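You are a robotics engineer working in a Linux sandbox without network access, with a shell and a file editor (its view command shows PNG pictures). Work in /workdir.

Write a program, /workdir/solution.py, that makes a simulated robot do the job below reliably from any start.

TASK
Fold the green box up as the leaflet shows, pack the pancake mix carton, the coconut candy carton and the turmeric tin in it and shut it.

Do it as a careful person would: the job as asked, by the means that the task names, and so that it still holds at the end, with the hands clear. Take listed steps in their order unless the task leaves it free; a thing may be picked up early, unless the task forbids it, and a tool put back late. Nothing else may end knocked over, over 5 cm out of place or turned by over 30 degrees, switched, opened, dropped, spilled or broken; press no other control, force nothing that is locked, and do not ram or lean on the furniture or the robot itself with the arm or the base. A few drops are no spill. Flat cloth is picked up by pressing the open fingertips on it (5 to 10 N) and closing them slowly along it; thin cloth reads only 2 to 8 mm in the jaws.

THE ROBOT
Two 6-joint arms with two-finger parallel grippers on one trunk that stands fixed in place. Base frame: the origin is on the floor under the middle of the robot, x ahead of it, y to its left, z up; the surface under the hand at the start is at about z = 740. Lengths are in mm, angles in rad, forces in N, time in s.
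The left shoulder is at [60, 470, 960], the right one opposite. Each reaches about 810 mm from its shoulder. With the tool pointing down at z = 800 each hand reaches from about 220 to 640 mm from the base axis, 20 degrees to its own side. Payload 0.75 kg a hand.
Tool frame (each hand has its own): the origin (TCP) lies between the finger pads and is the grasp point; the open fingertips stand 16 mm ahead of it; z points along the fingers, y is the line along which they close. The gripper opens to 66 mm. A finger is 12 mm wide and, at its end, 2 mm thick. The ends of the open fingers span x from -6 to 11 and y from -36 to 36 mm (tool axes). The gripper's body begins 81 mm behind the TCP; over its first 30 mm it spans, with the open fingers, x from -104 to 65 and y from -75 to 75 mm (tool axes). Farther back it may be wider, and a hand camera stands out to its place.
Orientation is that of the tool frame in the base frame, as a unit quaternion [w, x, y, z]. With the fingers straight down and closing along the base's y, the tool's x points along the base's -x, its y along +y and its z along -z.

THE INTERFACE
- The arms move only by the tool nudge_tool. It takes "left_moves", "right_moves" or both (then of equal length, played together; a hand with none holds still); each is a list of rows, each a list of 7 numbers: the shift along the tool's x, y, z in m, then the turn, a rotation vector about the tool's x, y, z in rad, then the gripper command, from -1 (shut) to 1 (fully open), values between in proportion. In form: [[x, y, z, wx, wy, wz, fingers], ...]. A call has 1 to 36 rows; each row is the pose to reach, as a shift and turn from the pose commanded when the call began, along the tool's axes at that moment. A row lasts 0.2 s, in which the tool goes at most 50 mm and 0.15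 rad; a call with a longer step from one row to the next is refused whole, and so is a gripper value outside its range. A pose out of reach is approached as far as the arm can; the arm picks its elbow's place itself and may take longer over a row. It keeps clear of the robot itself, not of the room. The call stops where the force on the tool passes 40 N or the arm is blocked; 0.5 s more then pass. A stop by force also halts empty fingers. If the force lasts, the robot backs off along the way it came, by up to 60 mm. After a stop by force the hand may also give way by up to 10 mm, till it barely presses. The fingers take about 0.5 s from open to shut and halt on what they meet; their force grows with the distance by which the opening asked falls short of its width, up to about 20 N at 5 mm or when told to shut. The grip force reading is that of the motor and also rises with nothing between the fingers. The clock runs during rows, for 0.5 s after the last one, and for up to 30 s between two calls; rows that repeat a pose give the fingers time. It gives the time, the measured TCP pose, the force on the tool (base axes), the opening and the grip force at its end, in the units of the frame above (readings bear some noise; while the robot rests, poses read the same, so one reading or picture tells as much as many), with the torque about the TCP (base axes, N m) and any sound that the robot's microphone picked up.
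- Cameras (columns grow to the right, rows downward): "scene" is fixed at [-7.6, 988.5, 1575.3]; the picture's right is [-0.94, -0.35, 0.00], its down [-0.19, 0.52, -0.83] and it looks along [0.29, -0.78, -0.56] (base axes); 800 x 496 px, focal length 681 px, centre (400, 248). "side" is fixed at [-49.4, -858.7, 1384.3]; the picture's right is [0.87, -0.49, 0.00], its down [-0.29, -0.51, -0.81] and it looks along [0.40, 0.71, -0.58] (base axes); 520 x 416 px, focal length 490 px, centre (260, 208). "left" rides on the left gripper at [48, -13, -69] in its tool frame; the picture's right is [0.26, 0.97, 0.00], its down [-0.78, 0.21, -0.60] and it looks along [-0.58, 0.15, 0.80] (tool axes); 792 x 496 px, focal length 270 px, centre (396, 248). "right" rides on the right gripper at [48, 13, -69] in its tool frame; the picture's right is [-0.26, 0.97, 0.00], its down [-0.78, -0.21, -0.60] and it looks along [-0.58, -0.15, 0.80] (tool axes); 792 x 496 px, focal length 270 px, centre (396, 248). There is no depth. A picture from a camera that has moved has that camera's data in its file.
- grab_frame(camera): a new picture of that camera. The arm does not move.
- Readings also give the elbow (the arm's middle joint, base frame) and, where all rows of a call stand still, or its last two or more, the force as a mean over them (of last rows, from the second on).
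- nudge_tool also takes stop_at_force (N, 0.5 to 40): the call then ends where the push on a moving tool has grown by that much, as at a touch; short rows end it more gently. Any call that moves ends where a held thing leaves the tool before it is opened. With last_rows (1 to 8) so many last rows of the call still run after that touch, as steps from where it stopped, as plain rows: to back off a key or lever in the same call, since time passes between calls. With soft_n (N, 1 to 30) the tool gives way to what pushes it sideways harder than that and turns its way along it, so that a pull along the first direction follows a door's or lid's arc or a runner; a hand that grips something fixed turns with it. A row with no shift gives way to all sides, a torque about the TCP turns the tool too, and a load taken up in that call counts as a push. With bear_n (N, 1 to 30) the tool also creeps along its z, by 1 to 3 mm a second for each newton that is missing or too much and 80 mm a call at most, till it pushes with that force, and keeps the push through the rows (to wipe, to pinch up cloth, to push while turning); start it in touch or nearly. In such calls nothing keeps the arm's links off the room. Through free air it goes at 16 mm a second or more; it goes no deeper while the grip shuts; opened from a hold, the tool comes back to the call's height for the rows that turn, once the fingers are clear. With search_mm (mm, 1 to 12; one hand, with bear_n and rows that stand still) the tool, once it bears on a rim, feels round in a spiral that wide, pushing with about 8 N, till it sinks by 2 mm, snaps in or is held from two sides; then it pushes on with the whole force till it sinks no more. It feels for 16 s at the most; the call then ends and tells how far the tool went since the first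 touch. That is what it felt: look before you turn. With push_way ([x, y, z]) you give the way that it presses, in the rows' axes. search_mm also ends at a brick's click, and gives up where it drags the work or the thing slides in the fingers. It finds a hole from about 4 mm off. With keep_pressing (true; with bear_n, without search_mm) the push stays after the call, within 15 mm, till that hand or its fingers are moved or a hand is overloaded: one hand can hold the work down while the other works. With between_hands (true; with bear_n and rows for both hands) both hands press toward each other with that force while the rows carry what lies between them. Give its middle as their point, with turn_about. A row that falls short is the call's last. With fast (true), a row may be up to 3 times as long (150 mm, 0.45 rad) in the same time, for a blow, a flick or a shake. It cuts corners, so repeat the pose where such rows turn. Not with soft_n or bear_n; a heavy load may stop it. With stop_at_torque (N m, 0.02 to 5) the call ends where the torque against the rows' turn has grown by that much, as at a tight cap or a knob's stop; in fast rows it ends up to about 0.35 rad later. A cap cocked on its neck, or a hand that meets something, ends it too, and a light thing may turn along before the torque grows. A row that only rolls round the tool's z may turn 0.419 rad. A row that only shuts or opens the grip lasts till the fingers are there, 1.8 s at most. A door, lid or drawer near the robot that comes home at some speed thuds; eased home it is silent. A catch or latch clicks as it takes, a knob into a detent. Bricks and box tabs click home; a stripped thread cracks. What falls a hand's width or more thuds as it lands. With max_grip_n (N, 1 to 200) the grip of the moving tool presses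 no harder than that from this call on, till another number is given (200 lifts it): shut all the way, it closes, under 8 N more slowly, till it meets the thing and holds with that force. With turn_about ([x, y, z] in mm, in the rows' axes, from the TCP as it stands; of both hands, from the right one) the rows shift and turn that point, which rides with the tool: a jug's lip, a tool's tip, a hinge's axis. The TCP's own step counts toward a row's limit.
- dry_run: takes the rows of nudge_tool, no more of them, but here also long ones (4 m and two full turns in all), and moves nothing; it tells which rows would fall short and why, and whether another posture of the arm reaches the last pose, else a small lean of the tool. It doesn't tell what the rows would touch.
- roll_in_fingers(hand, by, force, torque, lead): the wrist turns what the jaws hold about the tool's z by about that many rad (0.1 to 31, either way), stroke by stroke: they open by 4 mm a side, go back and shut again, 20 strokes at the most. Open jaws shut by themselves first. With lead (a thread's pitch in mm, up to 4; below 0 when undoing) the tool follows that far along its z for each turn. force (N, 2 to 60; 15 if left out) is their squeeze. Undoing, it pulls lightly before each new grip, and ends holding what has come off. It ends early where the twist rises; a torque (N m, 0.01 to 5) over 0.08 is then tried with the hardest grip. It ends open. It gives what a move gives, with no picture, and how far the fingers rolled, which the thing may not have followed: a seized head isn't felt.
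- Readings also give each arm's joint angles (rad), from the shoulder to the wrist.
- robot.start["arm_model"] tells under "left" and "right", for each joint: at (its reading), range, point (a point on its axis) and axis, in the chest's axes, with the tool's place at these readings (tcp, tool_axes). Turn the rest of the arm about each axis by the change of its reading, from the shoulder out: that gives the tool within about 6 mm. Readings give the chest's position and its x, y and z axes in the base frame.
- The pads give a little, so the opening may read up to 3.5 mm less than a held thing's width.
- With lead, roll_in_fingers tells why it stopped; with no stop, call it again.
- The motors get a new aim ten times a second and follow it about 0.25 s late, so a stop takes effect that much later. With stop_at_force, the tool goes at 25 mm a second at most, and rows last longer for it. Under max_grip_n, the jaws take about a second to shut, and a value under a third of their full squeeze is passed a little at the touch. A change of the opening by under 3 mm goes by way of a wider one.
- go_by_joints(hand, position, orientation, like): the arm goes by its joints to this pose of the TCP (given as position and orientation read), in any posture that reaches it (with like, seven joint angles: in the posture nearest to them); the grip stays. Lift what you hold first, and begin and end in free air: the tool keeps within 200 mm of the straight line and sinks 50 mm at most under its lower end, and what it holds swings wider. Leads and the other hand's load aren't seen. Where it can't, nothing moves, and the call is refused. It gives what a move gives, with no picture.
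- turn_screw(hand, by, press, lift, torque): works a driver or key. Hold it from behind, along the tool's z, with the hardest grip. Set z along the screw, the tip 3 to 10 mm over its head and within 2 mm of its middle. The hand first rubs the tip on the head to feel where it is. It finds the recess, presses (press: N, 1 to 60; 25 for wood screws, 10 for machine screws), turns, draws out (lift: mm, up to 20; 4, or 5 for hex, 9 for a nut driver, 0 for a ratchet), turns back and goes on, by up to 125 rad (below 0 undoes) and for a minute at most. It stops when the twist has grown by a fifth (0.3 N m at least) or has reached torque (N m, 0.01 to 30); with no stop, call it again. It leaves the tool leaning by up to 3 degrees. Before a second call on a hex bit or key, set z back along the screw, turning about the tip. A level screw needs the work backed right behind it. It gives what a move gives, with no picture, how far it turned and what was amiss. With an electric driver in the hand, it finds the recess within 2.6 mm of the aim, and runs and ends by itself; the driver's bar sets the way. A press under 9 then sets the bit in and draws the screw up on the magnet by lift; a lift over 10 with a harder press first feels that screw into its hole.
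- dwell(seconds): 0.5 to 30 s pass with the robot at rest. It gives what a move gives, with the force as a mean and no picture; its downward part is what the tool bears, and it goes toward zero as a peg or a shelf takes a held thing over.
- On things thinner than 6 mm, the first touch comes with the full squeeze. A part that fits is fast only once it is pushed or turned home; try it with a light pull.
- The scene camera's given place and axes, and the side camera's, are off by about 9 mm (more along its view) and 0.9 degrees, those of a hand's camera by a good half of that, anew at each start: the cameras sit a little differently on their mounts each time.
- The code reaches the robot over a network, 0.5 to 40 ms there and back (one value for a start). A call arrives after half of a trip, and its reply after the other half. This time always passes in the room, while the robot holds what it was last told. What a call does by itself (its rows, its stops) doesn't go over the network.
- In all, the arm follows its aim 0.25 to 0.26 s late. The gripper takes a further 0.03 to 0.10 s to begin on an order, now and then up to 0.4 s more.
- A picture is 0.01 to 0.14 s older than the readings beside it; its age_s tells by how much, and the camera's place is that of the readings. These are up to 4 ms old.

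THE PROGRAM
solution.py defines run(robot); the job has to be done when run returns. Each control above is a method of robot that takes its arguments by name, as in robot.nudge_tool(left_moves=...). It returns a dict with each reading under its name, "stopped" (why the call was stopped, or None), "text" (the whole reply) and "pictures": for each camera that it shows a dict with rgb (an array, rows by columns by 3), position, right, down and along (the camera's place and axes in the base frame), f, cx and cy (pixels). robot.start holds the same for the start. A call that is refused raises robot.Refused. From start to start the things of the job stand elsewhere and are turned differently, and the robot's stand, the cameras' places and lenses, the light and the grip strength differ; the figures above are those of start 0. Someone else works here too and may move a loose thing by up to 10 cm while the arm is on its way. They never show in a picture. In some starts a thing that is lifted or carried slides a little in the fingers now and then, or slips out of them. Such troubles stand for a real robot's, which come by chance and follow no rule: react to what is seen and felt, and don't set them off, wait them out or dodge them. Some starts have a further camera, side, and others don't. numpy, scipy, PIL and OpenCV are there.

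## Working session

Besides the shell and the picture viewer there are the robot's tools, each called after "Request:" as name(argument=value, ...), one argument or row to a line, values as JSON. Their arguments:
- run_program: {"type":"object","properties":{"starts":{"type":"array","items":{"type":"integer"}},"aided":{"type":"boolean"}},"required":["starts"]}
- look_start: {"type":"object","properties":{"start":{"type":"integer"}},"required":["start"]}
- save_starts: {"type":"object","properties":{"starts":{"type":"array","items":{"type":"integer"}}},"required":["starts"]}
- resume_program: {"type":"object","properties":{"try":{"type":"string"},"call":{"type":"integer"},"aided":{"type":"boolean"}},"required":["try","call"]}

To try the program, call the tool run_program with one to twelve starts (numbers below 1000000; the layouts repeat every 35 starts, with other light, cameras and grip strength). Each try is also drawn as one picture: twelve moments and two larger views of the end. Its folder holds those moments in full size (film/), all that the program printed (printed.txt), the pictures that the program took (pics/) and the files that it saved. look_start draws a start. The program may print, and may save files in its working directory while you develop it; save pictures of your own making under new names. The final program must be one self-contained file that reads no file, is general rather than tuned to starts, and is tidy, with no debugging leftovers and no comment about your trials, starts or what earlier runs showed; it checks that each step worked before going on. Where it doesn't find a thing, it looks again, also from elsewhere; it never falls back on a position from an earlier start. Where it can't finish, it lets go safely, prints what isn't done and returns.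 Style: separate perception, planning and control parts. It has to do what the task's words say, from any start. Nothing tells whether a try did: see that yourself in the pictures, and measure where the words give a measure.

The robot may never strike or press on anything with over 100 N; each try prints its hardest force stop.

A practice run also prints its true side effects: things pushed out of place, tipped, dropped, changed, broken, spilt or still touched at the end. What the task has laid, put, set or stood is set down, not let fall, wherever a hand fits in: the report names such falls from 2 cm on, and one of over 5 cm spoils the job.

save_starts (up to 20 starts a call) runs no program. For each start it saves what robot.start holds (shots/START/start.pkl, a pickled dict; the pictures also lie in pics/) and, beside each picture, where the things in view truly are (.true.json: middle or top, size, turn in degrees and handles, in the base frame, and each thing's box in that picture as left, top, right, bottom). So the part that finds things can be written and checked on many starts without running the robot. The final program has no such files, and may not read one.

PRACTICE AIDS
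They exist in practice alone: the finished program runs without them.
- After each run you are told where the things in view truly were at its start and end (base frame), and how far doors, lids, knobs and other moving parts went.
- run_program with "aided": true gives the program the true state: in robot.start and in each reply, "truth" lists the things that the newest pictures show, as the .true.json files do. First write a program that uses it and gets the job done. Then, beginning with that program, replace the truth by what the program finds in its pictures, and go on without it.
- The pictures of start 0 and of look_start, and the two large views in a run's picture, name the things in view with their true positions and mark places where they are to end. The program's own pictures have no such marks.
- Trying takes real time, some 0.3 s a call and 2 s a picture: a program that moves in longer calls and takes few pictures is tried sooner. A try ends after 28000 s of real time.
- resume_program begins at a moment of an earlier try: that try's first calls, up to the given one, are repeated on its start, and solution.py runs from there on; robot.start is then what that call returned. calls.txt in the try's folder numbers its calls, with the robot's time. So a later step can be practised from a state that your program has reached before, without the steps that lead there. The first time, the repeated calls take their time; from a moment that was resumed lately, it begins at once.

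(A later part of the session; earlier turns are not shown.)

Request:
resume_program(
  try="runs/007_start12",
  call=32,
  aided=true,
)

```text
start 12: the program ran to its end; ended at 174 s after 84 calls; force stops 0; side effects: none; picture: runs/021_start12/film.png
truly, at the start (base frame, mm): green box middle [459.0, 78.0, 741.0], turned -175.0 degrees; pancake mix carton middle [408.0, -432.0, 752.0], turned -172.0 degrees; green box inside top [459.0, 76.0, 743.0], turned -175.0 degrees; coconut candy carton middle [631.0, 349.0, 750.0], turned -27.0 degrees; turmeric tin middle [300.0, 374.0, 751.0], turned -114.0 degrees; green box right back ear middle [353.0, -55.0, 741.0], turned to 0.0 degrees (shut 90.0, open 0.0); green box right lid wing middle [374.0, -176.0, 741.0], turned to 0.0 degrees (shut 90.0, open 0.0); green box back wall middle [470.0, -45.0, 741.0], turned to -0.0 degrees (shut 90.0, open 0.0); green box right front ear middle [330.0, 189.0, 741.0], turned to -0.0 degrees (shut 90.0, open 0.0); green box right side middle [341.0, 67.0, 741.0], turned to 0.0 degrees (shut 90.0, open 0.0); green box lid middle [481.0, -162.0, 741.0], turned to 0.0 degrees (shut 90.0, open 0.0); green box inner wall middle [441.0, 260.0, 741.0], turned to -0.0 degrees (shut 90.0, open 0.0); green box wall top middle [444.0, 230.0, 741.0], turned to -0.0 degrees (shut 90.0, open 0.0); green box front wall middle [447.0, 201.0, 741.0], turned to -0.0 degrees (shut 90.0, open 0.0); green box lid flap middle [492.0, -275.0, 741.0], turned to 0.0 degrees (shut 90.0, open 0.0); green box left back ear middle [588.0, -33.0, 741.0], turned to 0.0 degrees (shut 90.0, open 0.0)
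truly, at the end (base frame, mm): green box middle [457.0, 83.0, 741.0], turned -173.0 degrees; pancake mix carton middle [408.0, -432.0, 752.0], turned -172.0 degrees; green box inside top [457.0, 82.0, 743.0], turned -173.0 degrees; coconut candy carton middle [631.0, 349.0, 750.0], turned -27.0 degrees; turmeric tin middle [300.0, 374.0, 751.0], turned -114.0 degrees; green box right side middle [339.0, 69.0, 742.0], turned to 0.1 degrees (shut 90.0, open 0.0); green box front wall middle [441.0, 206.0, 742.0], turned to 0.0 degrees (shut 90.0, open 0.0); green box right front ear middle [324.0, 190.0, 742.0], turned to 0.0 degrees (shut 90.0, open 0.0); green box wall top middle [437.0, 235.0, 742.0], turned to -0.0 degrees (shut 90.0, open 0.0); green box right back ear middle [355.0, -53.0, 742.0], turned to 0.1 degrees (shut 90.0, open 0.0); green box left side middle [574.0, 98.0, 742.0], turned to 0.1 degrees (shut 90.0, open 0.0); green box back wall middle [472.0, -39.0, 741.0], turned to 0.0 degrees (shut 90.0, open 0.0); green box inner wall middle [434.0, 265.0, 742.0], turned to -0.0 degrees (shut 90.0, open 0.0); green box left front ear middle [558.0, 220.0, 742.0], turned to 0.0 degrees (shut 90.0, open 0.0); green box left back ear middle [589.0, -23.0, 742.0], turned to 0.0 degrees (shut 90.0, open 0.0); green box right lid wing middle [380.0, -173.0, 742.0], turned to 0.0 degrees (shut 90.0, open 0.0)
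truly, parts that move: green box right back ear turns from 90 (shut) to 0 (open) degrees: 0 at the start, 0 to 0.1 on the way, 0.1 at the end; green box right lid wing turns from 90 (shut) to 0 (open) degrees: 0 at the start, 0 to 0 on the way, 0 at the end; green box back wall turns from 90 (shut) to 0 (open) degrees: -0 at the start, -0 to 0.1 on the way, 0 at the end; green box right front ear turns from 90 (shut) to 0 (open) degrees: -0 at the start, -0 to -0 on the way, 0 at the end; green box right side turns from 90 (shut) to 0 (open) degrees: 0 at the start, 0 to 0.1 on the way, 0.1 at the end; green box lid turns from 90 (shut) to 0 (open) degrees: 0 at the start, 0 to 0 on the way, 0 at the end; green box inner wall turns from 90 (shut) to 0 (open) degrees: -0 at the start, -0 to -0 on the way, -0 at the end; green box wall top turns from 90 (shut) to 0 (open) degrees: -0 at the start, -0 to -0 on the way, -0 at the end
rm can: row 1 (row 1: the arm would meet the other arm; short by 11.0 mm and 0.122 rad)']
stopped: None ['left hand out of reach, approached as far as the arm can: row 1 (row 1: the arm would meet the other arm; short by 10.0 mm and 0.052 rad)']
down [-71.2  91.6] 65.5 0.1 F [-0. -1.] ang 0.1 [0. 0.]
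stopped: None ['left hand out of reach, approached as far as the arm can: row 1 (row 1: the arm would meet the other arm; short by 7.0 mm and 0.105 rad)']
edge [-70.6  90.5] 46.4 0.1 F [-3.  0.] ang 0.1 [0. 0.]
stopped: None ['left hand out of reach, approached as far as the arm can: row 2 (row 2: the arm would meet the other arm; short by 4.0 mm and 0.07 rad)']
14 [-69.2  89.6] 28.4 0.0 F [-2. -1.] ang 0.1 [0. 0.]
stopped: None ['left hand out of reach, approached as far as the arm can: row 2 (row 2: the arm would meet the other arm; short by 4.0 mm and 0.07 rad)']
30 [-68.4  89.1] 16.5 0.0 F [-1. -0.] ang 0.1 [0. 0.]
stopped: None ['left hand out of reach, approached as far as the arm can: row 2 (row 2: the arm would meet the other arm; short by 8.0 mm and 0.087 rad)']
off [-72.4  92.1] 66.1 0.1 F [-2. -1.] ang 0.1 [0. 0.]
stopped: None ['left hand out of reach, approached as far as the arm can: row 1 (row 1: the arm would meet the other arm; short by 11.0 mm and 0.122 rad)']
stopped: None ['left hand out of reach, approached as far as the arm can: row 1 (row 1: the arm would meet the other arm; short by 9.0 mm and 0.052 rad)']
down [-72.4  92.3] 66.1 0.0 F [-2. -1.] ang 0.1 [0. 0.]
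stopped: None ['left hand out of reach, approached as far as the arm can: row 1 (row 1: the arm would meet the other arm; short by 6.0 mm and 0.105 rad)']
edge [-71.   91.3] 48.1 0.1 F [-2.  0.] ang 0.1 [0. 0.]
stopped: None ['left hand out of reach, approached as far as the arm can: row 2 (row 2: the arm would meet the other arm; short by 4.0 mm and 0.07 rad)']
14 [-68.6  90.7] 33.1 0.0 F [-1. -0.] ang 0.1 [0. 0.]
stopped: None ['left hand out of reach, approached as far as the arm can: row 2 (row 2: the arm would meet the other arm; short by 4.0 mm and 0.07 rad)']
30 [-67.8  90.5] 18.0 0.0 F [ 0. -1.] ang 0.1 [0. 0.]
stopped: None ['left hand out of reach, approached as far as the arm can: row 2 (row 2: the arm would meet the other arm; short by 9.0 mm and 0.087 rad)']
off [-71.5  93.5] 65.5 0.1 F [-0. -2.] ang 0.1 [0. 0.]
stopped: None ['right hand out of reach, approached as far as the arm can: row 2 (row 2: the arm would meet the other arm; short by 31.0 mm and 0.035 rad)']
```

```bash
cd /workdir; ls -la . src dev tools runs; head -60 runs/021_start12/printed.txt
```

```text
.:
total 92
drwxr-xr-x 10 agent agent  4096 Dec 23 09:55 .
drwxr-xr-x 22 root  root   4096 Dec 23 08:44 ..
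drwxr-xr-x  3 agent agent  4096 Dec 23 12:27 dev
drwxr-xr-x  2 agent agent  4096 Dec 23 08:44 pics
drwxr-xr-x 21 agent agent  4096 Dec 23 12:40 runs
drwxr-xr-x 37 agent agent  4096 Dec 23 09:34 shots
-rw-r--r--  1 agent agent 46869 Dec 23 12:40 solution.py
drwxr-xr-x  3 agent agent  4096 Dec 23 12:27 src
drwxr-xr-x  3 agent agent  4096 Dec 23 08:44 start0
drwxr-xr-x  3 agent agent  4096 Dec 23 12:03 tmp
drwxr-xr-x  2 agent agent  4096 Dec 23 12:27 tools

dev:
total 60
drwxr-xr-x  3 agent agent 4096 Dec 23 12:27 .
drwxr-xr-x 10 agent agent 4096 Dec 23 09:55 ..
drwxr-xr-x  2 agent agent 4096 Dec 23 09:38 __pycache__
-rw-r--r--  1 agent agent 5493 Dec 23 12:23 common_dev.py
-rw-r--r--  1 agent agent  662 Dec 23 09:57 e1.py
-rw-r--r--  1 agent agent 1725 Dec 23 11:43 e2.py
-rw-r--r--  1 agent agent 1228 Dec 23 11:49 e3.py
-rw-r--r--  1 agent agent 1525 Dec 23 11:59 e4.py
-rw-r--r--  1 agent agent 1655 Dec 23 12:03 e5.py
-rw-r--r--  1 agent agent 3122 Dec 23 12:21 e6.py
-rw-r--r--  1 agent agent 1438 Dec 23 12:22 e7.py
-rw-r--r--  1 agent agent 4383 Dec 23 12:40 e8.py
-rw-r--r--  1 agent agent  476 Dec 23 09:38 lib0.py

runs:
total 84
drwxr-xr-x 21 agent agent 4096 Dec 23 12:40 .
drwxr-xr-x 10 agent agent 4096 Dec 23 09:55 ..
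drwxr-xr-x  3 agent agent 4096 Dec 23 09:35 003_start9
drwxr-xr-x  4 agent agent 4096 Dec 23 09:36 004_start0
drwxr-xr-x  4 agent agent 4096 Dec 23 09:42 005_start12
drwxr-xr-x  4 agent agent 4096 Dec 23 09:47 006_start12
drwxr-xr-x  4 agent agent 4096 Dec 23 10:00 007_start12
drwxr-xr-x  3 agent agent 4096 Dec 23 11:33 008_start12
drwxr-xr-x  3 agent agent 4096 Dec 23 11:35 009_start12
drwxr-xr-x  4 agent agent 4096 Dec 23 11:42 010_start12
drwxr-xr-x  4 agent agent 4096 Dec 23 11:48 011_start12
drwxr-xr-x  4 agent agent 4096 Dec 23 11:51 012_start12
drwxr-xr-x  4 agent agent 4096 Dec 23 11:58 013_start12
drwxr-xr-x  4 agent agent 4096 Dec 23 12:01 014_start12
drwxr-xr-x  4 agent agent 4096 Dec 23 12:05 015_start12
drwxr-xr-x  4 agent agent 4096 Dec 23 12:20 016_start12
drwxr-xr-x  4 agent agent 4096 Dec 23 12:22 017_start12
drwxr-xr-x  4 agent agent 4096 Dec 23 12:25 018_start12
drwxr-xr-x  4 agent agent 4096 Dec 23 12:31 019_start12
drwxr-xr-x  4 agent agent 4096 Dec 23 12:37 020_start12
drwxr-xr-x  4 agent agent 4096 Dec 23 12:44 021_start12

src:
total 56
drwxr-xr-x  3 agent agent  4096 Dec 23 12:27 .
drwxr-xr-x 10 agent agent  4096 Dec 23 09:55 ..
drwxr-xr-x  2 agent agent  4096 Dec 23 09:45 __pycache__
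-rw-r--r--  1 agent agent 10667 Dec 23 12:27 a_model.py
-rw-r--r--  1 agent agent  9237 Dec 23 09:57 b_perception.py
-rw-r--r--  1 agent agent  7206 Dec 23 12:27 c_planning.py
-rw-r--r--  1 agent agent  9883 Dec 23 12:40 d_control.py

tools:
total 84
drwxr-xr-x  2 agent agent 4096 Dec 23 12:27 .
drwxr-xr-x 10 agent agent 4096 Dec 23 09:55 ..
-rwxr-xr-x  1 agent agent  123 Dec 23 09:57 build.sh
-rw-r--r--  1 agent agent  637 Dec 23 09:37 common.py
-rw-r--r--  1 agent agent 4359 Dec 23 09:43 fitflat.py
-rw-r--r--  1 agent agent  943 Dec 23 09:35 geom.py
-rw-r--r--  1 agent agent  375 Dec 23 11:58 k1.py
-rw-r--r--  1 agent agent 1131 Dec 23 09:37 kin.py
-rw-r--r--  1 agent agent 2890 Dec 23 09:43 kinfit.py
-rw-r--r--  1 agent agent 1585 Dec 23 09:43 kinfit2.py
-rw-r--r--  1 agent agent   87 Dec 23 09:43 lag.py
-rw-r--r--  1 agent agent 1073 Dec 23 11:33 layout.py
-rw-r--r--  1 agent agent 2202 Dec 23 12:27 mock.py
-rw-r--r--  1 agent agent 1063 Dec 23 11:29 port.py
-rw-r--r--  1 agent agent  629 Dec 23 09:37 rect.py
-rw-r--r--  1 agent agent  754 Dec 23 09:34 summ.py
-rw-r--r--  1 agent agent  514 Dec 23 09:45 t1.py
-rw-r--r--  1 agent agent  510 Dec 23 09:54 t2.py
-rw-r--r--  1 agent agent  479 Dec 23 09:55 t3.py
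-rw-r--r--  1 agent agent 1201 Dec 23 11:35 t4.py
resync
  choose far side 4.5
  choose holding the card down 3.0
== far side -40 -1 -6 pin at [-160.  -30.    1.] [ 0.26  0.43 -0.87]
pin [-1.7 -1.6 24.1] 19.599999999999998
down [58.9  1.5] 65.5 0.1 F [ 3. 13.] ang 0.0 [0. 0.]
edge [52.6  7.7] 53.1 3.8 F [11. -4.] ang 6.7 [-1.  2.]
14 [36.9 19.1] 36.8 0.1 F [ 5. -3.] ang -0.0 [-2.  3.]
30 [21.7 33.1] 15.9 0.0 F [ 5. -2.] ang -0.0 [-2.  3.]
off [62.1 19.1] 66.1 0.1 F [-5.  1.] ang -0.0 [-2.  3.]
down [58.   1.2] 65.5 0.0 F [ 2. 13.] ang -0.0 [0. 0.]
edge [52.9  7.2] 53.4 4.1 F [11. -4.] ang 6.3 [0. 1.]
14 [37.  18.2] 37.1 0.0 F [ 3. -1.] ang -0.0 [0. 1.]
30 [22.  33.6] 16.2 0.0 F [ 4. -3.] ang -0.0 [0. 1.]
off [60.6 19.2] 66.1 0.1 F [-5.  1.] ang -0.0 [0. 1.]
down [59.1  1.3] 65.2 0.1 F [ 0. 16.] ang -0.0 [0. 0.]
edge [52.1  6.3] 52.2 3.9 F [ 8. -4.] ang 5.1 [-2.  3.]
14 [36.3 18.5] 35.1 0.1 F [ 3. -3.] ang 0.1 [-2.  3.]
30 [23.2 33.3] 20.0 0.1 F [ 5. -2.] ang 0.1 [-2.  3.]
45 [15.8 45.5] 16.8 0.1 F [ 5. -2.] ang 0.1 [-2.  3.]
off [60.8 18.3] 66.1 0.1 F [-5.  1.] ang 0.1 [-2.  3.]
down [58.9  1.6] 65.5 0.1 F [ 0. 11.] ang 0.1 [0. 0.]
edge [52.8  8.7] 50.2 4.2 F [ 9. -4.] ang 7.9 [0. 1.]
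14 [39.2 21.6] 36.0 0.1 F [ 4. -3.] ang 0.1 [0. 1.]
30 [22.4 36. ] 15.9 0.0 F [ 5. -1.] ang 0.1 [0. 1.]
off [61.5 18.6] 65.8 0.1 F [-4.  1.] ang 0.1 [0. 1.]
  choose near side 0.2
  choose holding the card down 11.2
== near side -10 -1 -25 pin at [-160.   60.    1.] [ 0.22  0.71 -0.67]
stopped: None ['left hand out of reach, approached as far as the arm can: row 21 (row 21: the arm would meet the other arm; short by 5.0 mm and 0.07 rad)']
stopped: None ['left hand out of reach, approached as far as the arm can: row 1 (row 1: the arm would meet the other arm; short by 8.0 mm and 0.105 rad)']
stopped: None ['right hand out of reach, approached as far as the arm can: row 1 (row 1: the arm would meet the other arm; short by 20.0 mm and 0.0 rad)']
stopped: None ['right hand out of reach, approached as far as the arm can: row 1 (row 1: the arm would meet the other arm; short by 6.0 mm and 0.07 rad)']
stopped: None ['right hand out of reach, approached as far as the arm can: row 1 (row 1: the arm would meet the other arm; short by 11.0 mm and 0.105 rad)']
stopped: None ['right hand out of reach, approached as far as the arm can: row 1 (row 1: the arm would meet the other arm; short by 8.0 mm and 0.052 rad)']
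stopped: None ['right hand out of reach, approached as far as the arm can: row 1 (row 1: the arm would meet the other arm; short by 15.0 mm and 0.105 rad)']
stopped: None ['right hand out of reach, approached as far as the arm can: row 1 (row 1: the arm would meet the other arm; short by 17.0 mm and 0.105 rad)']
stopped: None ['right hand out of reach, approached as far as the arm can: row 1 (row 1: the arm would meet the other arm; short by 17.0 mm and 0.105 rad)']
pin [-0.6  0.  -2.5] 38.4
stopped: None ['left hand out of reach, approached as far as the arm can: row 1 (row 1: the arm would meet the other arm; short by 10.0 mm and 0.122 rad)']
stopped: None ['left hand out of reach, approached as far as the arm can: row 1 (row 1: the arm would meet the other arm; short by 10.0 mm and 0.052 rad)']
down [-71.5  88. ] 65.8 0.1 F [-2. -1.] ang 0.1 [0. 0.]
stopped: None ['left hand out of reach, approached as far as the arm can: row 1 (row 1: the arm would meet the other arm; short by 7.0 mm and 0.105 rad)']
edge [-69.9  87.1] 48.4 0.1 F [-0. -2.] ang 0.1 [0. 0.]
stopped: None ['left hand out of reach, approached as far as the arm can: row 2 (row 2: the arm would meet the other arm; short by 4.0 mm and 0.052 rad)']
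14 [-68.6  86.4] 33.6 0.1 F [-0. -1.] ang 0.1 [0. 0.]
stopped: None ['left hand out of reach, approached as far as the arm can: row 2 (row 2: the arm would meet the other arm; short by 4.0 mm and 0.07 rad)']
30 [-67.5  85.9] 18.3 0.0 F [-2. -2.] ang 0.1 [0. 0.]
stopped: None ['left hand out of reach, approached as far as the arm can: row 2 (row 2: the arm would meet the other arm; short by 8.0 mm and 0.087 rad)']
off [-71.6  88.6] 65.5 0.0 F [-3. -0.] ang 0.1 [0. 0.]
stopped: None ['left hand out of reach, approached as far as the arm can: row 1 (row 1: the arm would meet the other arm; short by 11.0 mm and 0.122 rad)']
stopped: None ['left hand out of reach, approached as far as the arm can: row 1 (row 1: the arm would meet the other arm; short by 10.0 mm and 0.052 rad)']
down [-71.4  88.5] 65.5 0.0 F [-3. -1.] ang 0.1 [0. 0.]
stopped: None ['left hand out of reach, approached as far as the arm can: row 1 (row 1: the arm would meet the other arm; short by 7.0 mm and 0.105 rad)']
edge [-70.1  89. ] 48.4 0.1 F [-3. -1.] ang 0.1 [0. 0.]
stopped: None ['left hand out of reach, approached as far as the arm can: row 1 (row 1: the arm would meet the other arm; short by 3.0 mm and 0.035 rad)']
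14 [-68.1  88.4] 30.4 0.1 F [-0. -1.] ang 0.1 [0. 0.]
stopped: None ['left hand out of reach, approached as far as the arm can: row 2 (row 2: the arm would meet the other arm; short by 4.0 mm and 0.07 rad)']
30 [-67.3  87.7] 15.4 0.3 F [-1. -2.] ang 0.1 [0. 0.]
stopped: None ['left hand out of reach, approached as far as the arm can: row 2 (row 2: the arm would meet the other arm; short by 8.0 mm and 0.087 rad)']
```

```bash
cd /workdir; cat src/a_model.py src/c_planning.py
```

```text
"""Fold a mailer box with two arms, pack three goods in it and shut it."""
from itertools import product

import cv2
import numpy as np
from scipy.ndimage import map_coordinates
from scipy.optimize import least_squares
from scipy.spatial.distance import cdist
from scipy.spatial.transform import Rotation

# =====================================================================================
# MODELS: rigid motions, the arms and the card. Lengths in mm, angles in rad.
# =====================================================================================

HANDS = ("left", "right")
TABLE_Z = 740.0
X, Y, Z = np.eye(3)
rad = np.radians


class Failed(Exception):
    """A step did not work and could not be put right."""


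def unit(v):
    v = np.asarray(v, float)
    return v / np.linalg.norm(v)


def turn(vector):
    """Rotation matrix of a rotation vector."""
    return cv2.Rodrigues(np.asarray(vector, float))[0]


def turn_vector(matrix):
    return Rotation.from_matrix(matrix).as_rotvec()


def pose(position=(0, 0, 0), rotation=None):
    T = np.eye(4)
    T[:3, 3] = position
    if rotation is not None:
        T[:3, :3] = rotation
    return T


def inverse(T):
    return pose(-T[:3, :3].T @ T[:3, 3], T[:3, :3].T)


def apply(T, points):
    return np.asarray(points, float) @ T[:3, :3].T + T[:3, 3]


def about(point, vector):
    """The motion that turns by a rotation vector about a point."""
    R = turn(vector)
    return pose(np.asarray(point, float) - R @ point, R)


def on_table(x, y, yaw):
    return pose((x, y, TABLE_Z), turn(Z * yaw))


def yaw_of(T):
    return np.arctan2(T[1, 0], T[0, 0])


def wrap(angle):
    return (angle + np.pi) % (2 * np.pi) - np.pi


def blend(A, B, share):
    """The pose that lies this share of the way from A to B."""
    R = A[:3, :3] @ turn(share * turn_vector(A[:3, :3].T @ B[:3, :3]))
    return pose(A[:3, 3] + share * (B[:3, 3] - A[:3, 3]), R)


def apart(A, B):
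    """Distance and angle between two poses."""
    cosine = (np.trace(A[:3, :3].T @ B[:3, :3]) - 1) / 2
    return np.linalg.norm(A[:3, 3] - B[:3, 3]), np.arccos(np.clip(cosine, -1, 1))


def other(hand):
    return "right" if hand == "left" else "left"


class Arm:
    """Kinematics of one arm. Its six joints leave out the reading that never changes."""

    JOINTS = [0, 1, 3, 4, 5, 6]
    ELBOW, FOREARM, HAND = np.array([59.55, 0.0, 300.0]), 300.0, 199.8

    def __init__(self, hand, start):
        model = start["arm_model"][hand]
        self.side = 1.0 if hand == "left" else -1.0
        self.shoulder = np.array(model["point"][1]) + np.round(start["chest position"])
        self.limits = np.array(model["range"])[self.JOINTS]

    def links(self, q):
        """Elbow, wrist, the joints' axes and the tool's pose."""
        R, axes, turned = np.eye(3), [], []
        for angle, axis in zip(q, (-self.side * Z, Y, Y, -self.side * Z, Y, -self.side * Z)):
            axes.append(R @ axis)
            R = R @ turn(axis * angle)
            turned.append(R)
        elbow = self.shoulder + turned[1] @ self.ELBOW
        wrist = elbow + self.FOREARM * turned[2][:, 2]
        return elbow, wrist, np.array(axes), pose(wrist + self.HAND * R[:, 2], R)

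    def tool(self, q):
        return self.links(q)[3]

    def joints(self, T, near=None):
        """Joint angles for a tool pose with the elbow up, or None where there are none."""
        d = T[:3, 3] - self.HAND * T[:3, 2] - self.shoulder
        upper, span = np.linalg.norm(self.ELBOW), np.linalg.norm(d)
        if not 120.0 < span < upper + self.FOREARM - 0.5:
            return None
        offset = np.arctan2(self.ELBOW[0], self.ELBOW[2])
        bend = np.arccos((span**2 - upper**2 - self.FOREARM**2) / (2 * upper * self.FOREARM))
        rise = np.arctan2(self.FOREARM * np.sin(bend), upper + self.FOREARM * np.cos(bend))
        heading = np.arctan2(d[1], d[0])
        shoulder = np.arctan2(np.hypot(d[0], d[1]), d[2]) - rise - offset
        W = (turn(Z * heading) @ turn(Y * (shoulder + bend + offset))).T @ T[:3, :3]
        roll, pitch, spin = (np.arctan2(W[1, 2], W[0, 2]), np.arccos(np.clip(W[2, 2], -1, 1)),
                             np.arctan2(W[2, 1], -W[2, 0]))
        s = -self.side
        options = [np.array([s * heading, shoulder, bend + offset, s * wrap(roll + flip), sign * pitch,
                             s * wrap(spin + flip)]) for flip, sign in ((0, 1), (np.pi, -1))]
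        q = options[0] if near is None else min(options, key=lambda o: abs(o[3] - near[3]))
        return q if np.all((q > self.limits[:, 0] + 0.01) & (q < self.limits[:, 1] - 0.01)) else None

    def levers(self, q, point):
        """How fast a point that rides on the tool moves with each joint, one row a joint."""
        elbow, wrist, axes, _ = self.links(q)
        return np.cross(axes, point - np.array([self.shoulder, self.shoulder, elbow, wrist, wrist, wrist]))

    def weight_torques(self, q):
        """Roughly what the arm's own weight asks of each joint, in N m."""
        elbow, wrist, axes, T = self.links(q)
        masses = ((1, 0.3 * self.shoulder + 0.7 * elbow, 0.79), (3, 0.38 * elbow + 0.62 * wrist, 0.73),
                  (5, apply(T, (-10.0, 0.0, -117.0)), 0.72))
        pivots = (self.shoulder, self.shoulder, elbow, wrist, wrist, wrist)
        torques = np.zeros(6)
        for link, centre, mass in masses:
            for j in range(1, link + 1):
                arm = centre - pivots[j]
                torques[j] += 0.00981 * mass * (axes[j][1] * arm[0] - axes[j][0] * arm[1])
        return torques


class Calibration:
    """How a hand and its camera truly lie, given the arm's joint readings.

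    The values are six joint offsets, six sags per N m of weight, and the camera's shift and turn
    on its mount.
    """

    SPREAD = np.r_[[0.03] * 6, 1e-5, 0.002, 0.004, 0.015, 0.015, 1e-5, [4.0] * 3, [0.008] * 3]

    def __init__(self, arm):
        self.arm = arm
        self.values = np.zeros(18)
        right, along = unit((0.2567 * arm.side, 0.9665, 0.0)), unit((-0.5774, 0.1533 * arm.side, 0.8019))
        down = unit(np.cross(along, right))
        self.mount = pose((47.8, -12.6 * arm.side, -69.4), np.array([np.cross(down, along), down, along]).T)

    def error(self, q):
        return self.values[:6] + self.values[6:12] * self.arm.weight_torques(q)

    def tool(self, q):
        return self.arm.tool(q + self.error(q))

    def camera_in_tool(self):
        return pose(self.mount[:3, 3] + self.values[12:15], turn(self.values[15:]) @ self.mount[:3, :3])

    def joints(self, T, near=None):
        """The readings at which the tool truly has this pose."""
        q = self.arm.joints(T, near)
        return None if q is None else q - self.error(q)


# The blank lies flat in the box's frame: origin under the middle of its floor, y toward the lid.
CARD = 2.9
HALF_WIDTH, HALF_DEPTH, WALL = 91.5, 96.6, 53.0
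EAR_HINGE, WING_HINGE = 93.3, 87.0
TOP_HINGE, INNER_HINGE, LID_HINGE, FLAP_HINGE = -149.5, -156.3, 149.6, 332.5


class Panel:
    """One stiff piece of the blank, with the crease that joins it to its parent."""

    def __init__(self, parent, pivot, outward, outline):
        self.parent = parent
        self.pivot = np.array([*pivot, CARD / 2])
        self.outward = np.array([*outward, 0.0])
        self.axis = np.cross(self.outward, Z)
        corners = np.array(outline, float)
        following = np.roll(corners, -1, axis=0)
        if np.sum(corners[:, 0] * following[:, 1] - corners[:, 1] * following[:, 0]) < 0:
            corners = corners[::-1]
        self.corners = np.c_[corners, np.zeros(len(corners))]
        points, normals = [], []
        for a, b in zip(self.corners, np.roll(self.corners, -1, axis=0)):
            for step in np.arange(3.0, np.linalg.norm(b - a) - 2.9, 5.0):
                points.append(a + step * unit(b - a))
                normals.append(np.cross(unit(b - a), Z))
        self.edge_points, self.edge_normals = np.array(points), np.array(normals)


def make_panels():
    def both(half):
        return half + [(-x, y) for x, y in reversed(half)]

    panels = {
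        "floor": Panel(None, (0, 0), (0, 1), both([(HALF_WIDTH, -HALF_DEPTH), (HALF_WIDTH, HALF_DEPTH)])),
        "front": Panel("floor", (0, -HALF_DEPTH), (0, -1), both([(91.5, -HALF_DEPTH), (91.5, TOP_HINGE)])),
        "top": Panel("front", (0, TOP_HINGE), (0, -1), both([(89.3, TOP_HINGE), (89.3, INNER_HINGE)])),
        "inner": Panel("top", (0, INNER_HINGE), (0, -1), both(
            [(89.2, INNER_HINGE), (86.4, -207.3), (68, -207.3), (66, -210.3), (35, -210.3), (33, -207.3)])),
        "back": Panel("floor", (0, HALF_DEPTH), (0, 1), both([(89.5, HALF_DEPTH), (89.5, LID_HINGE)])),
        "lid": Panel("back", (0, LID_HINGE), (0, 1), both([(WING_HINGE, LID_HINGE), (WING_HINGE, FLAP_HINGE)])),
        "flap": Panel("lid", (0, FLAP_HINGE), (0, 1), both([(82.2, FLAP_HINGE), (70, 377)])),
    }
    for s, name in ((1, "near"), (-1, "far")):
        def mirrored(outline, sy=1):
            return [(s * x, sy * y) for x, y in outline]

        ear = [(94.0, EAR_HINGE), (143, EAR_HINGE), (143, 133.3), (133.6, 152.4), (94.0, 152.4)]
        panels[name + " side"] = Panel("floor", (s * HALF_WIDTH, 0), (s, 0), mirrored(
            [(HALF_WIDTH, -EAR_HINGE), (144.9, -EAR_HINGE), (144.9, EAR_HINGE), (HALF_WIDTH, EAR_HINGE)]))
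        panels[name + " front ear"] = Panel(name + " side", (s * 118.7, -EAR_HINGE), (0, -1), mirrored(ear, -1))
        panels[name + " back ear"] = Panel(name + " side", (s * 118.7, EAR_HINGE), (0, 1), mirrored(ear))
        panels[name + " wing"] = Panel("lid", (s * WING_HINGE, 241.0), (s, 0), mirrored(
            [(WING_HINGE, 153.3), (101, 162), (113.5, 175.7), (121.8, 188.5), (129, 202.5), (129, 308.7),
             (WING_HINGE, 325.8)]))
    return panels


PANELS = make_panels()


class Box:
    """Where the box lies and how far each crease is folded, from 0 when flat."""

    def __init__(self, place, angles=None):
        self.place = place
        self.angles = dict.fromkeys(PANELS, 0.0) | (angles or {})

    def folded(self, angles):
        return Box(self.place, self.angles | angles)

    def frames(self):
        """For each panel, the motion from the flat blank's frame to the room."""
        frames = {}
        for name, panel in PANELS.items():
            before = frames[panel.parent] if panel.parent else self.place
            frames[name] = before @ about(panel.pivot, panel.axis * self.angles[name])
        return frames

    @staticmethod
    def hangs_on(name, crease):
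        while name and name != crease:
            name = PANELS[name].parent
        return name is not None


# =====================================================================================
# PLANNING
# =====================================================================================

OPEN = 66.0
PLATFORM_X, PLATFORM_Z = 180.0, 820.0


class Way:
    """A way point: the tool's true pose, the opening, and the force that a point of the tool exerts."""

    def __init__(self, T, grip=None, push=(0, 0, 0), at=(5, 0, 16)):
        self.T, self.grip, self.push, self.at = T, grip, np.array(push, float), np.array(at, float)

    def shifted(self, shift, push=(0, 0, 0)):
        return Way(pose(shift) @ self.T, self.grip, push, self.at)


class Stance:
    """A hand that works in the plane across a crease, with its fingers closing in that plane.

    Places are given outward from the crease and upward. A tilt turns the hand in the sense of the
    fold; the lean along the crease and the side that the camera is on stay fixed.
    """

    INNER, MIDDLE, OUTER = -1, 0, 1

    def __init__(self, box, name, along, lean, flip):
        panel = PANELS[name]
        axes = np.array([panel.outward, -panel.axis, Z]).T
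        self.frame = box.frames()[panel.parent] @ pose(panel.pivot - along * panel.axis, axes)
        self.along, self.lean, self.flip = along, lean, flip
        self.rotation = turn(X * rad(lean)) @ np.array([flip * Y, flip * X, -Z]).T
        self.corner = 5.75 - 4.75 * np.sign(np.round(self.rotation[2, 0], 2))

    def tip(self, finger, width):
        return np.array([self.corner, self.flip * finger * width / 2, 16.0])

    def way(self, finger, out, up, tilt, width=OPEN, push=(0, 0)):
        R, tip = turn(-Y * rad(tilt)) @ self.rotation, self.tip(finger, width)
        return Way(self.frame @ pose((out, 0, up) - R @ tip, R), width, self.frame[:3, [0, 2]] @ push, tip)

    def place(self, T, finger, width=OPEN):
        """Where a fingertip is, outward and upward, for a tool pose."""
        return apply(inverse(self.frame) @ T, self.tip(finger, width))[[0, 2]]

    def across(self, force):
        return force @ self.frame[:3, [0, 2]]


def polar(radius, degrees, under=0.0):
    """A point of a panel folded by so many degrees, this far under its middle plane."""
    a = rad(degrees)
    return np.array([radius * np.cos(a) + under * np.sin(a), radius * np.sin(a) - under * np.cos(a)])


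FINGER_BALLS = np.array([(5.5, 2, 11, 5), (5, 5, 0, 9), (4, 9, -15, 14), (-6, 13, -32, 15), (12, 13, -32, 15),
                         (-12, 14, -54, 17), (17, 14, -54, 17)], float)
BODY_BALLS = np.array([(0, y, -89, 24) for y in (-55, -27, 0, 27, 55)] + [
    (48, -13, -80, 20), (48, 13, -80, 20), (-80, 0, -105, 31), (-45, 0, -118, 27),
    (0, 0, -125, 42), (0, 0, -165, 40), (0, 0, -200, 44)], float)
TIP_BALLS = 6


def hand_balls(T, width):
    """Balls (x, y, z, radius) that cover a hand, from the fingertips back."""
    fingers = np.stack([(FINGER_BALLS + (0, width / 2, 0, 0)) * (1, s, 1, 1) for s in (1, -1)], axis=1)
    balls = np.vstack([fingers.reshape(-1, 4), BODY_BALLS])
    return np.c_[apply(T, balls[:, :3]), balls[:, 3]]


def arm_balls(arm, q, width):
    elbow, wrist, _, T = arm.links(q)
    forearm = wrist + np.linspace(0.15, 1, 6)[:, None] * (elbow - wrist)
    return np.vstack([hand_balls(T, width), np.c_[forearm, np.full(6, 42.0)]])


def card_balls(box, names):
    """Small balls that cover some panels."""
    frames, points = box.frames(), [np.zeros((0, 3))]
    for name in names:
        rim = PANELS[name].edge_points[::2]
        points += [apply(frames[name], rim + share * (rim.mean(axis=0) - rim) + Z * CARD / 2) for share in (0, 0.5)]
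    points = np.vstack(points)
    return np.c_[points, np.full(len(points), 2.0)]


def gap(a, b):
    """The least distance between two sets of balls."""
    if not len(a) or not len(b):
        return np.inf
    return (cdist(a[:, :3], b[:, :3]) - a[:, 3:] - b[:, 3]).min()


def room_gap(balls):
    """The least distance of a hand, beyond its fingers, from the table and the robot's platform."""
    body = balls[2 * len(FINGER_BALLS):]
    outside = np.hypot(np.maximum(balls[:, 0] - PLATFORM_X, 0), np.maximum(balls[:, 2] - PLATFORM_Z, 0))
    return min((body[:, 2] - body[:, 3]).min() - TABLE_Z, (outside - balls[:, 3]).min() - 15)


def sweep(arm, ways):
    """How awkward some way points are for an arm, and the balls that it sweeps; None if out of reach."""
    cost, q, balls = 0.0, None, []
    for way in ways:
        q = arm.joints(way.T, q)
        if q is None:
            return None
        span = np.linalg.norm(arm.links(q)[1] - arm.shoulder)
        margin = np.minimum(q - arm.limits[:, 0], arm.limits[:, 1] - q).min()
        cost = max(cost, (max(span - 555, 0) / 18) ** 2 + max(0.4 - q[4], 0) * 12 + max(0.3 - margin, 0) * 12)
        balls.append(arm_balls(arm, q, OPEN if way.grip is None else way.grip))
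    return cost, np.array(balls)


def tightness(distance, wanted):
    return (max(wanted - distance, 0) / 6) ** 2


def choose(arm, options, avoid=(), what="its work"):
    """Of options (cost, way points, anything), the one that suits the arm best and keeps clear.

    avoid lists balls, the distance wanted from them and whether the fingertips may touch them.
    """
    best = (np.inf, None, None)
    for cost, ways, option in sorted(options, key=lambda o: o[0]):
        if cost >= best[0]:
            break
        swept = sweep(arm, ways)
        if swept:
            cost, balls = cost + swept[0], swept[1]
            cost += tightness(min(room_gap(b) for b in balls), 12)
            for obstacle, wanted, touching in avoid:
                cost += tightness(gap(balls[:, TIP_BALLS * touching:].reshape(-1, 4), obstacle), wanted)
            best = min(best, (cost, option, balls.reshape(-1, 4)), key=lambda o: o[0])
    if best[0] > 40:
        raise Failed(f"no arm posture was found for {what}")
    print("  choose", what, round(best[0], 1))  # DEBUG
    return best[1:]


def leaning(arm, point, tilt, heading=0.0, spin=0.0):
    """A tool orientation that leans toward the arm's shoulder, or by heading degrees beside it."""
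    toward = turn(Z * rad(heading)) @ unit((arm.shoulder - point) * (1, 1, 0))
    upright = np.array([toward, np.cross(-Z, toward), -Z]).T
    return turn(np.cross(Z, toward) * rad(tilt)) @ upright @ turn(Z * rad(spin))


def fingertips(point, R, width=0.0):
    """The way point that sets the lowest corner of the fingertips on a point."""
    corners = np.array([(x, y, 16.0) for x in (1.0, 5.75, 10.5) for y in (-width / 2 - 1, 0, width / 2 + 1)])
    heights = corners @ R[2]
    tip = corners[heights < heights.min() + 0.3].mean(axis=0)
    return Way(pose(point - R @ tip, R), width, at=tip)


def plan_pin(arm, spots, avoid):
    """A way point at which the shut fingertips press on one of the spots (cost, point)."""
    options = []
    for (cost, point), tilt, heading, spin in product(spots, (10, 20, 30, 40, 48), (-50, -25, 0, 25, 50), (0, 90, -90)):
        way = fingertips(point, leaning(arm, point, tilt, heading, spin))
        options.append((cost + (tilt / 30) ** 2 + abs(heading) / 60 + abs(spin) / 200, [way], way))
    return choose(arm, options, avoid, "holding the card down")[0]
```

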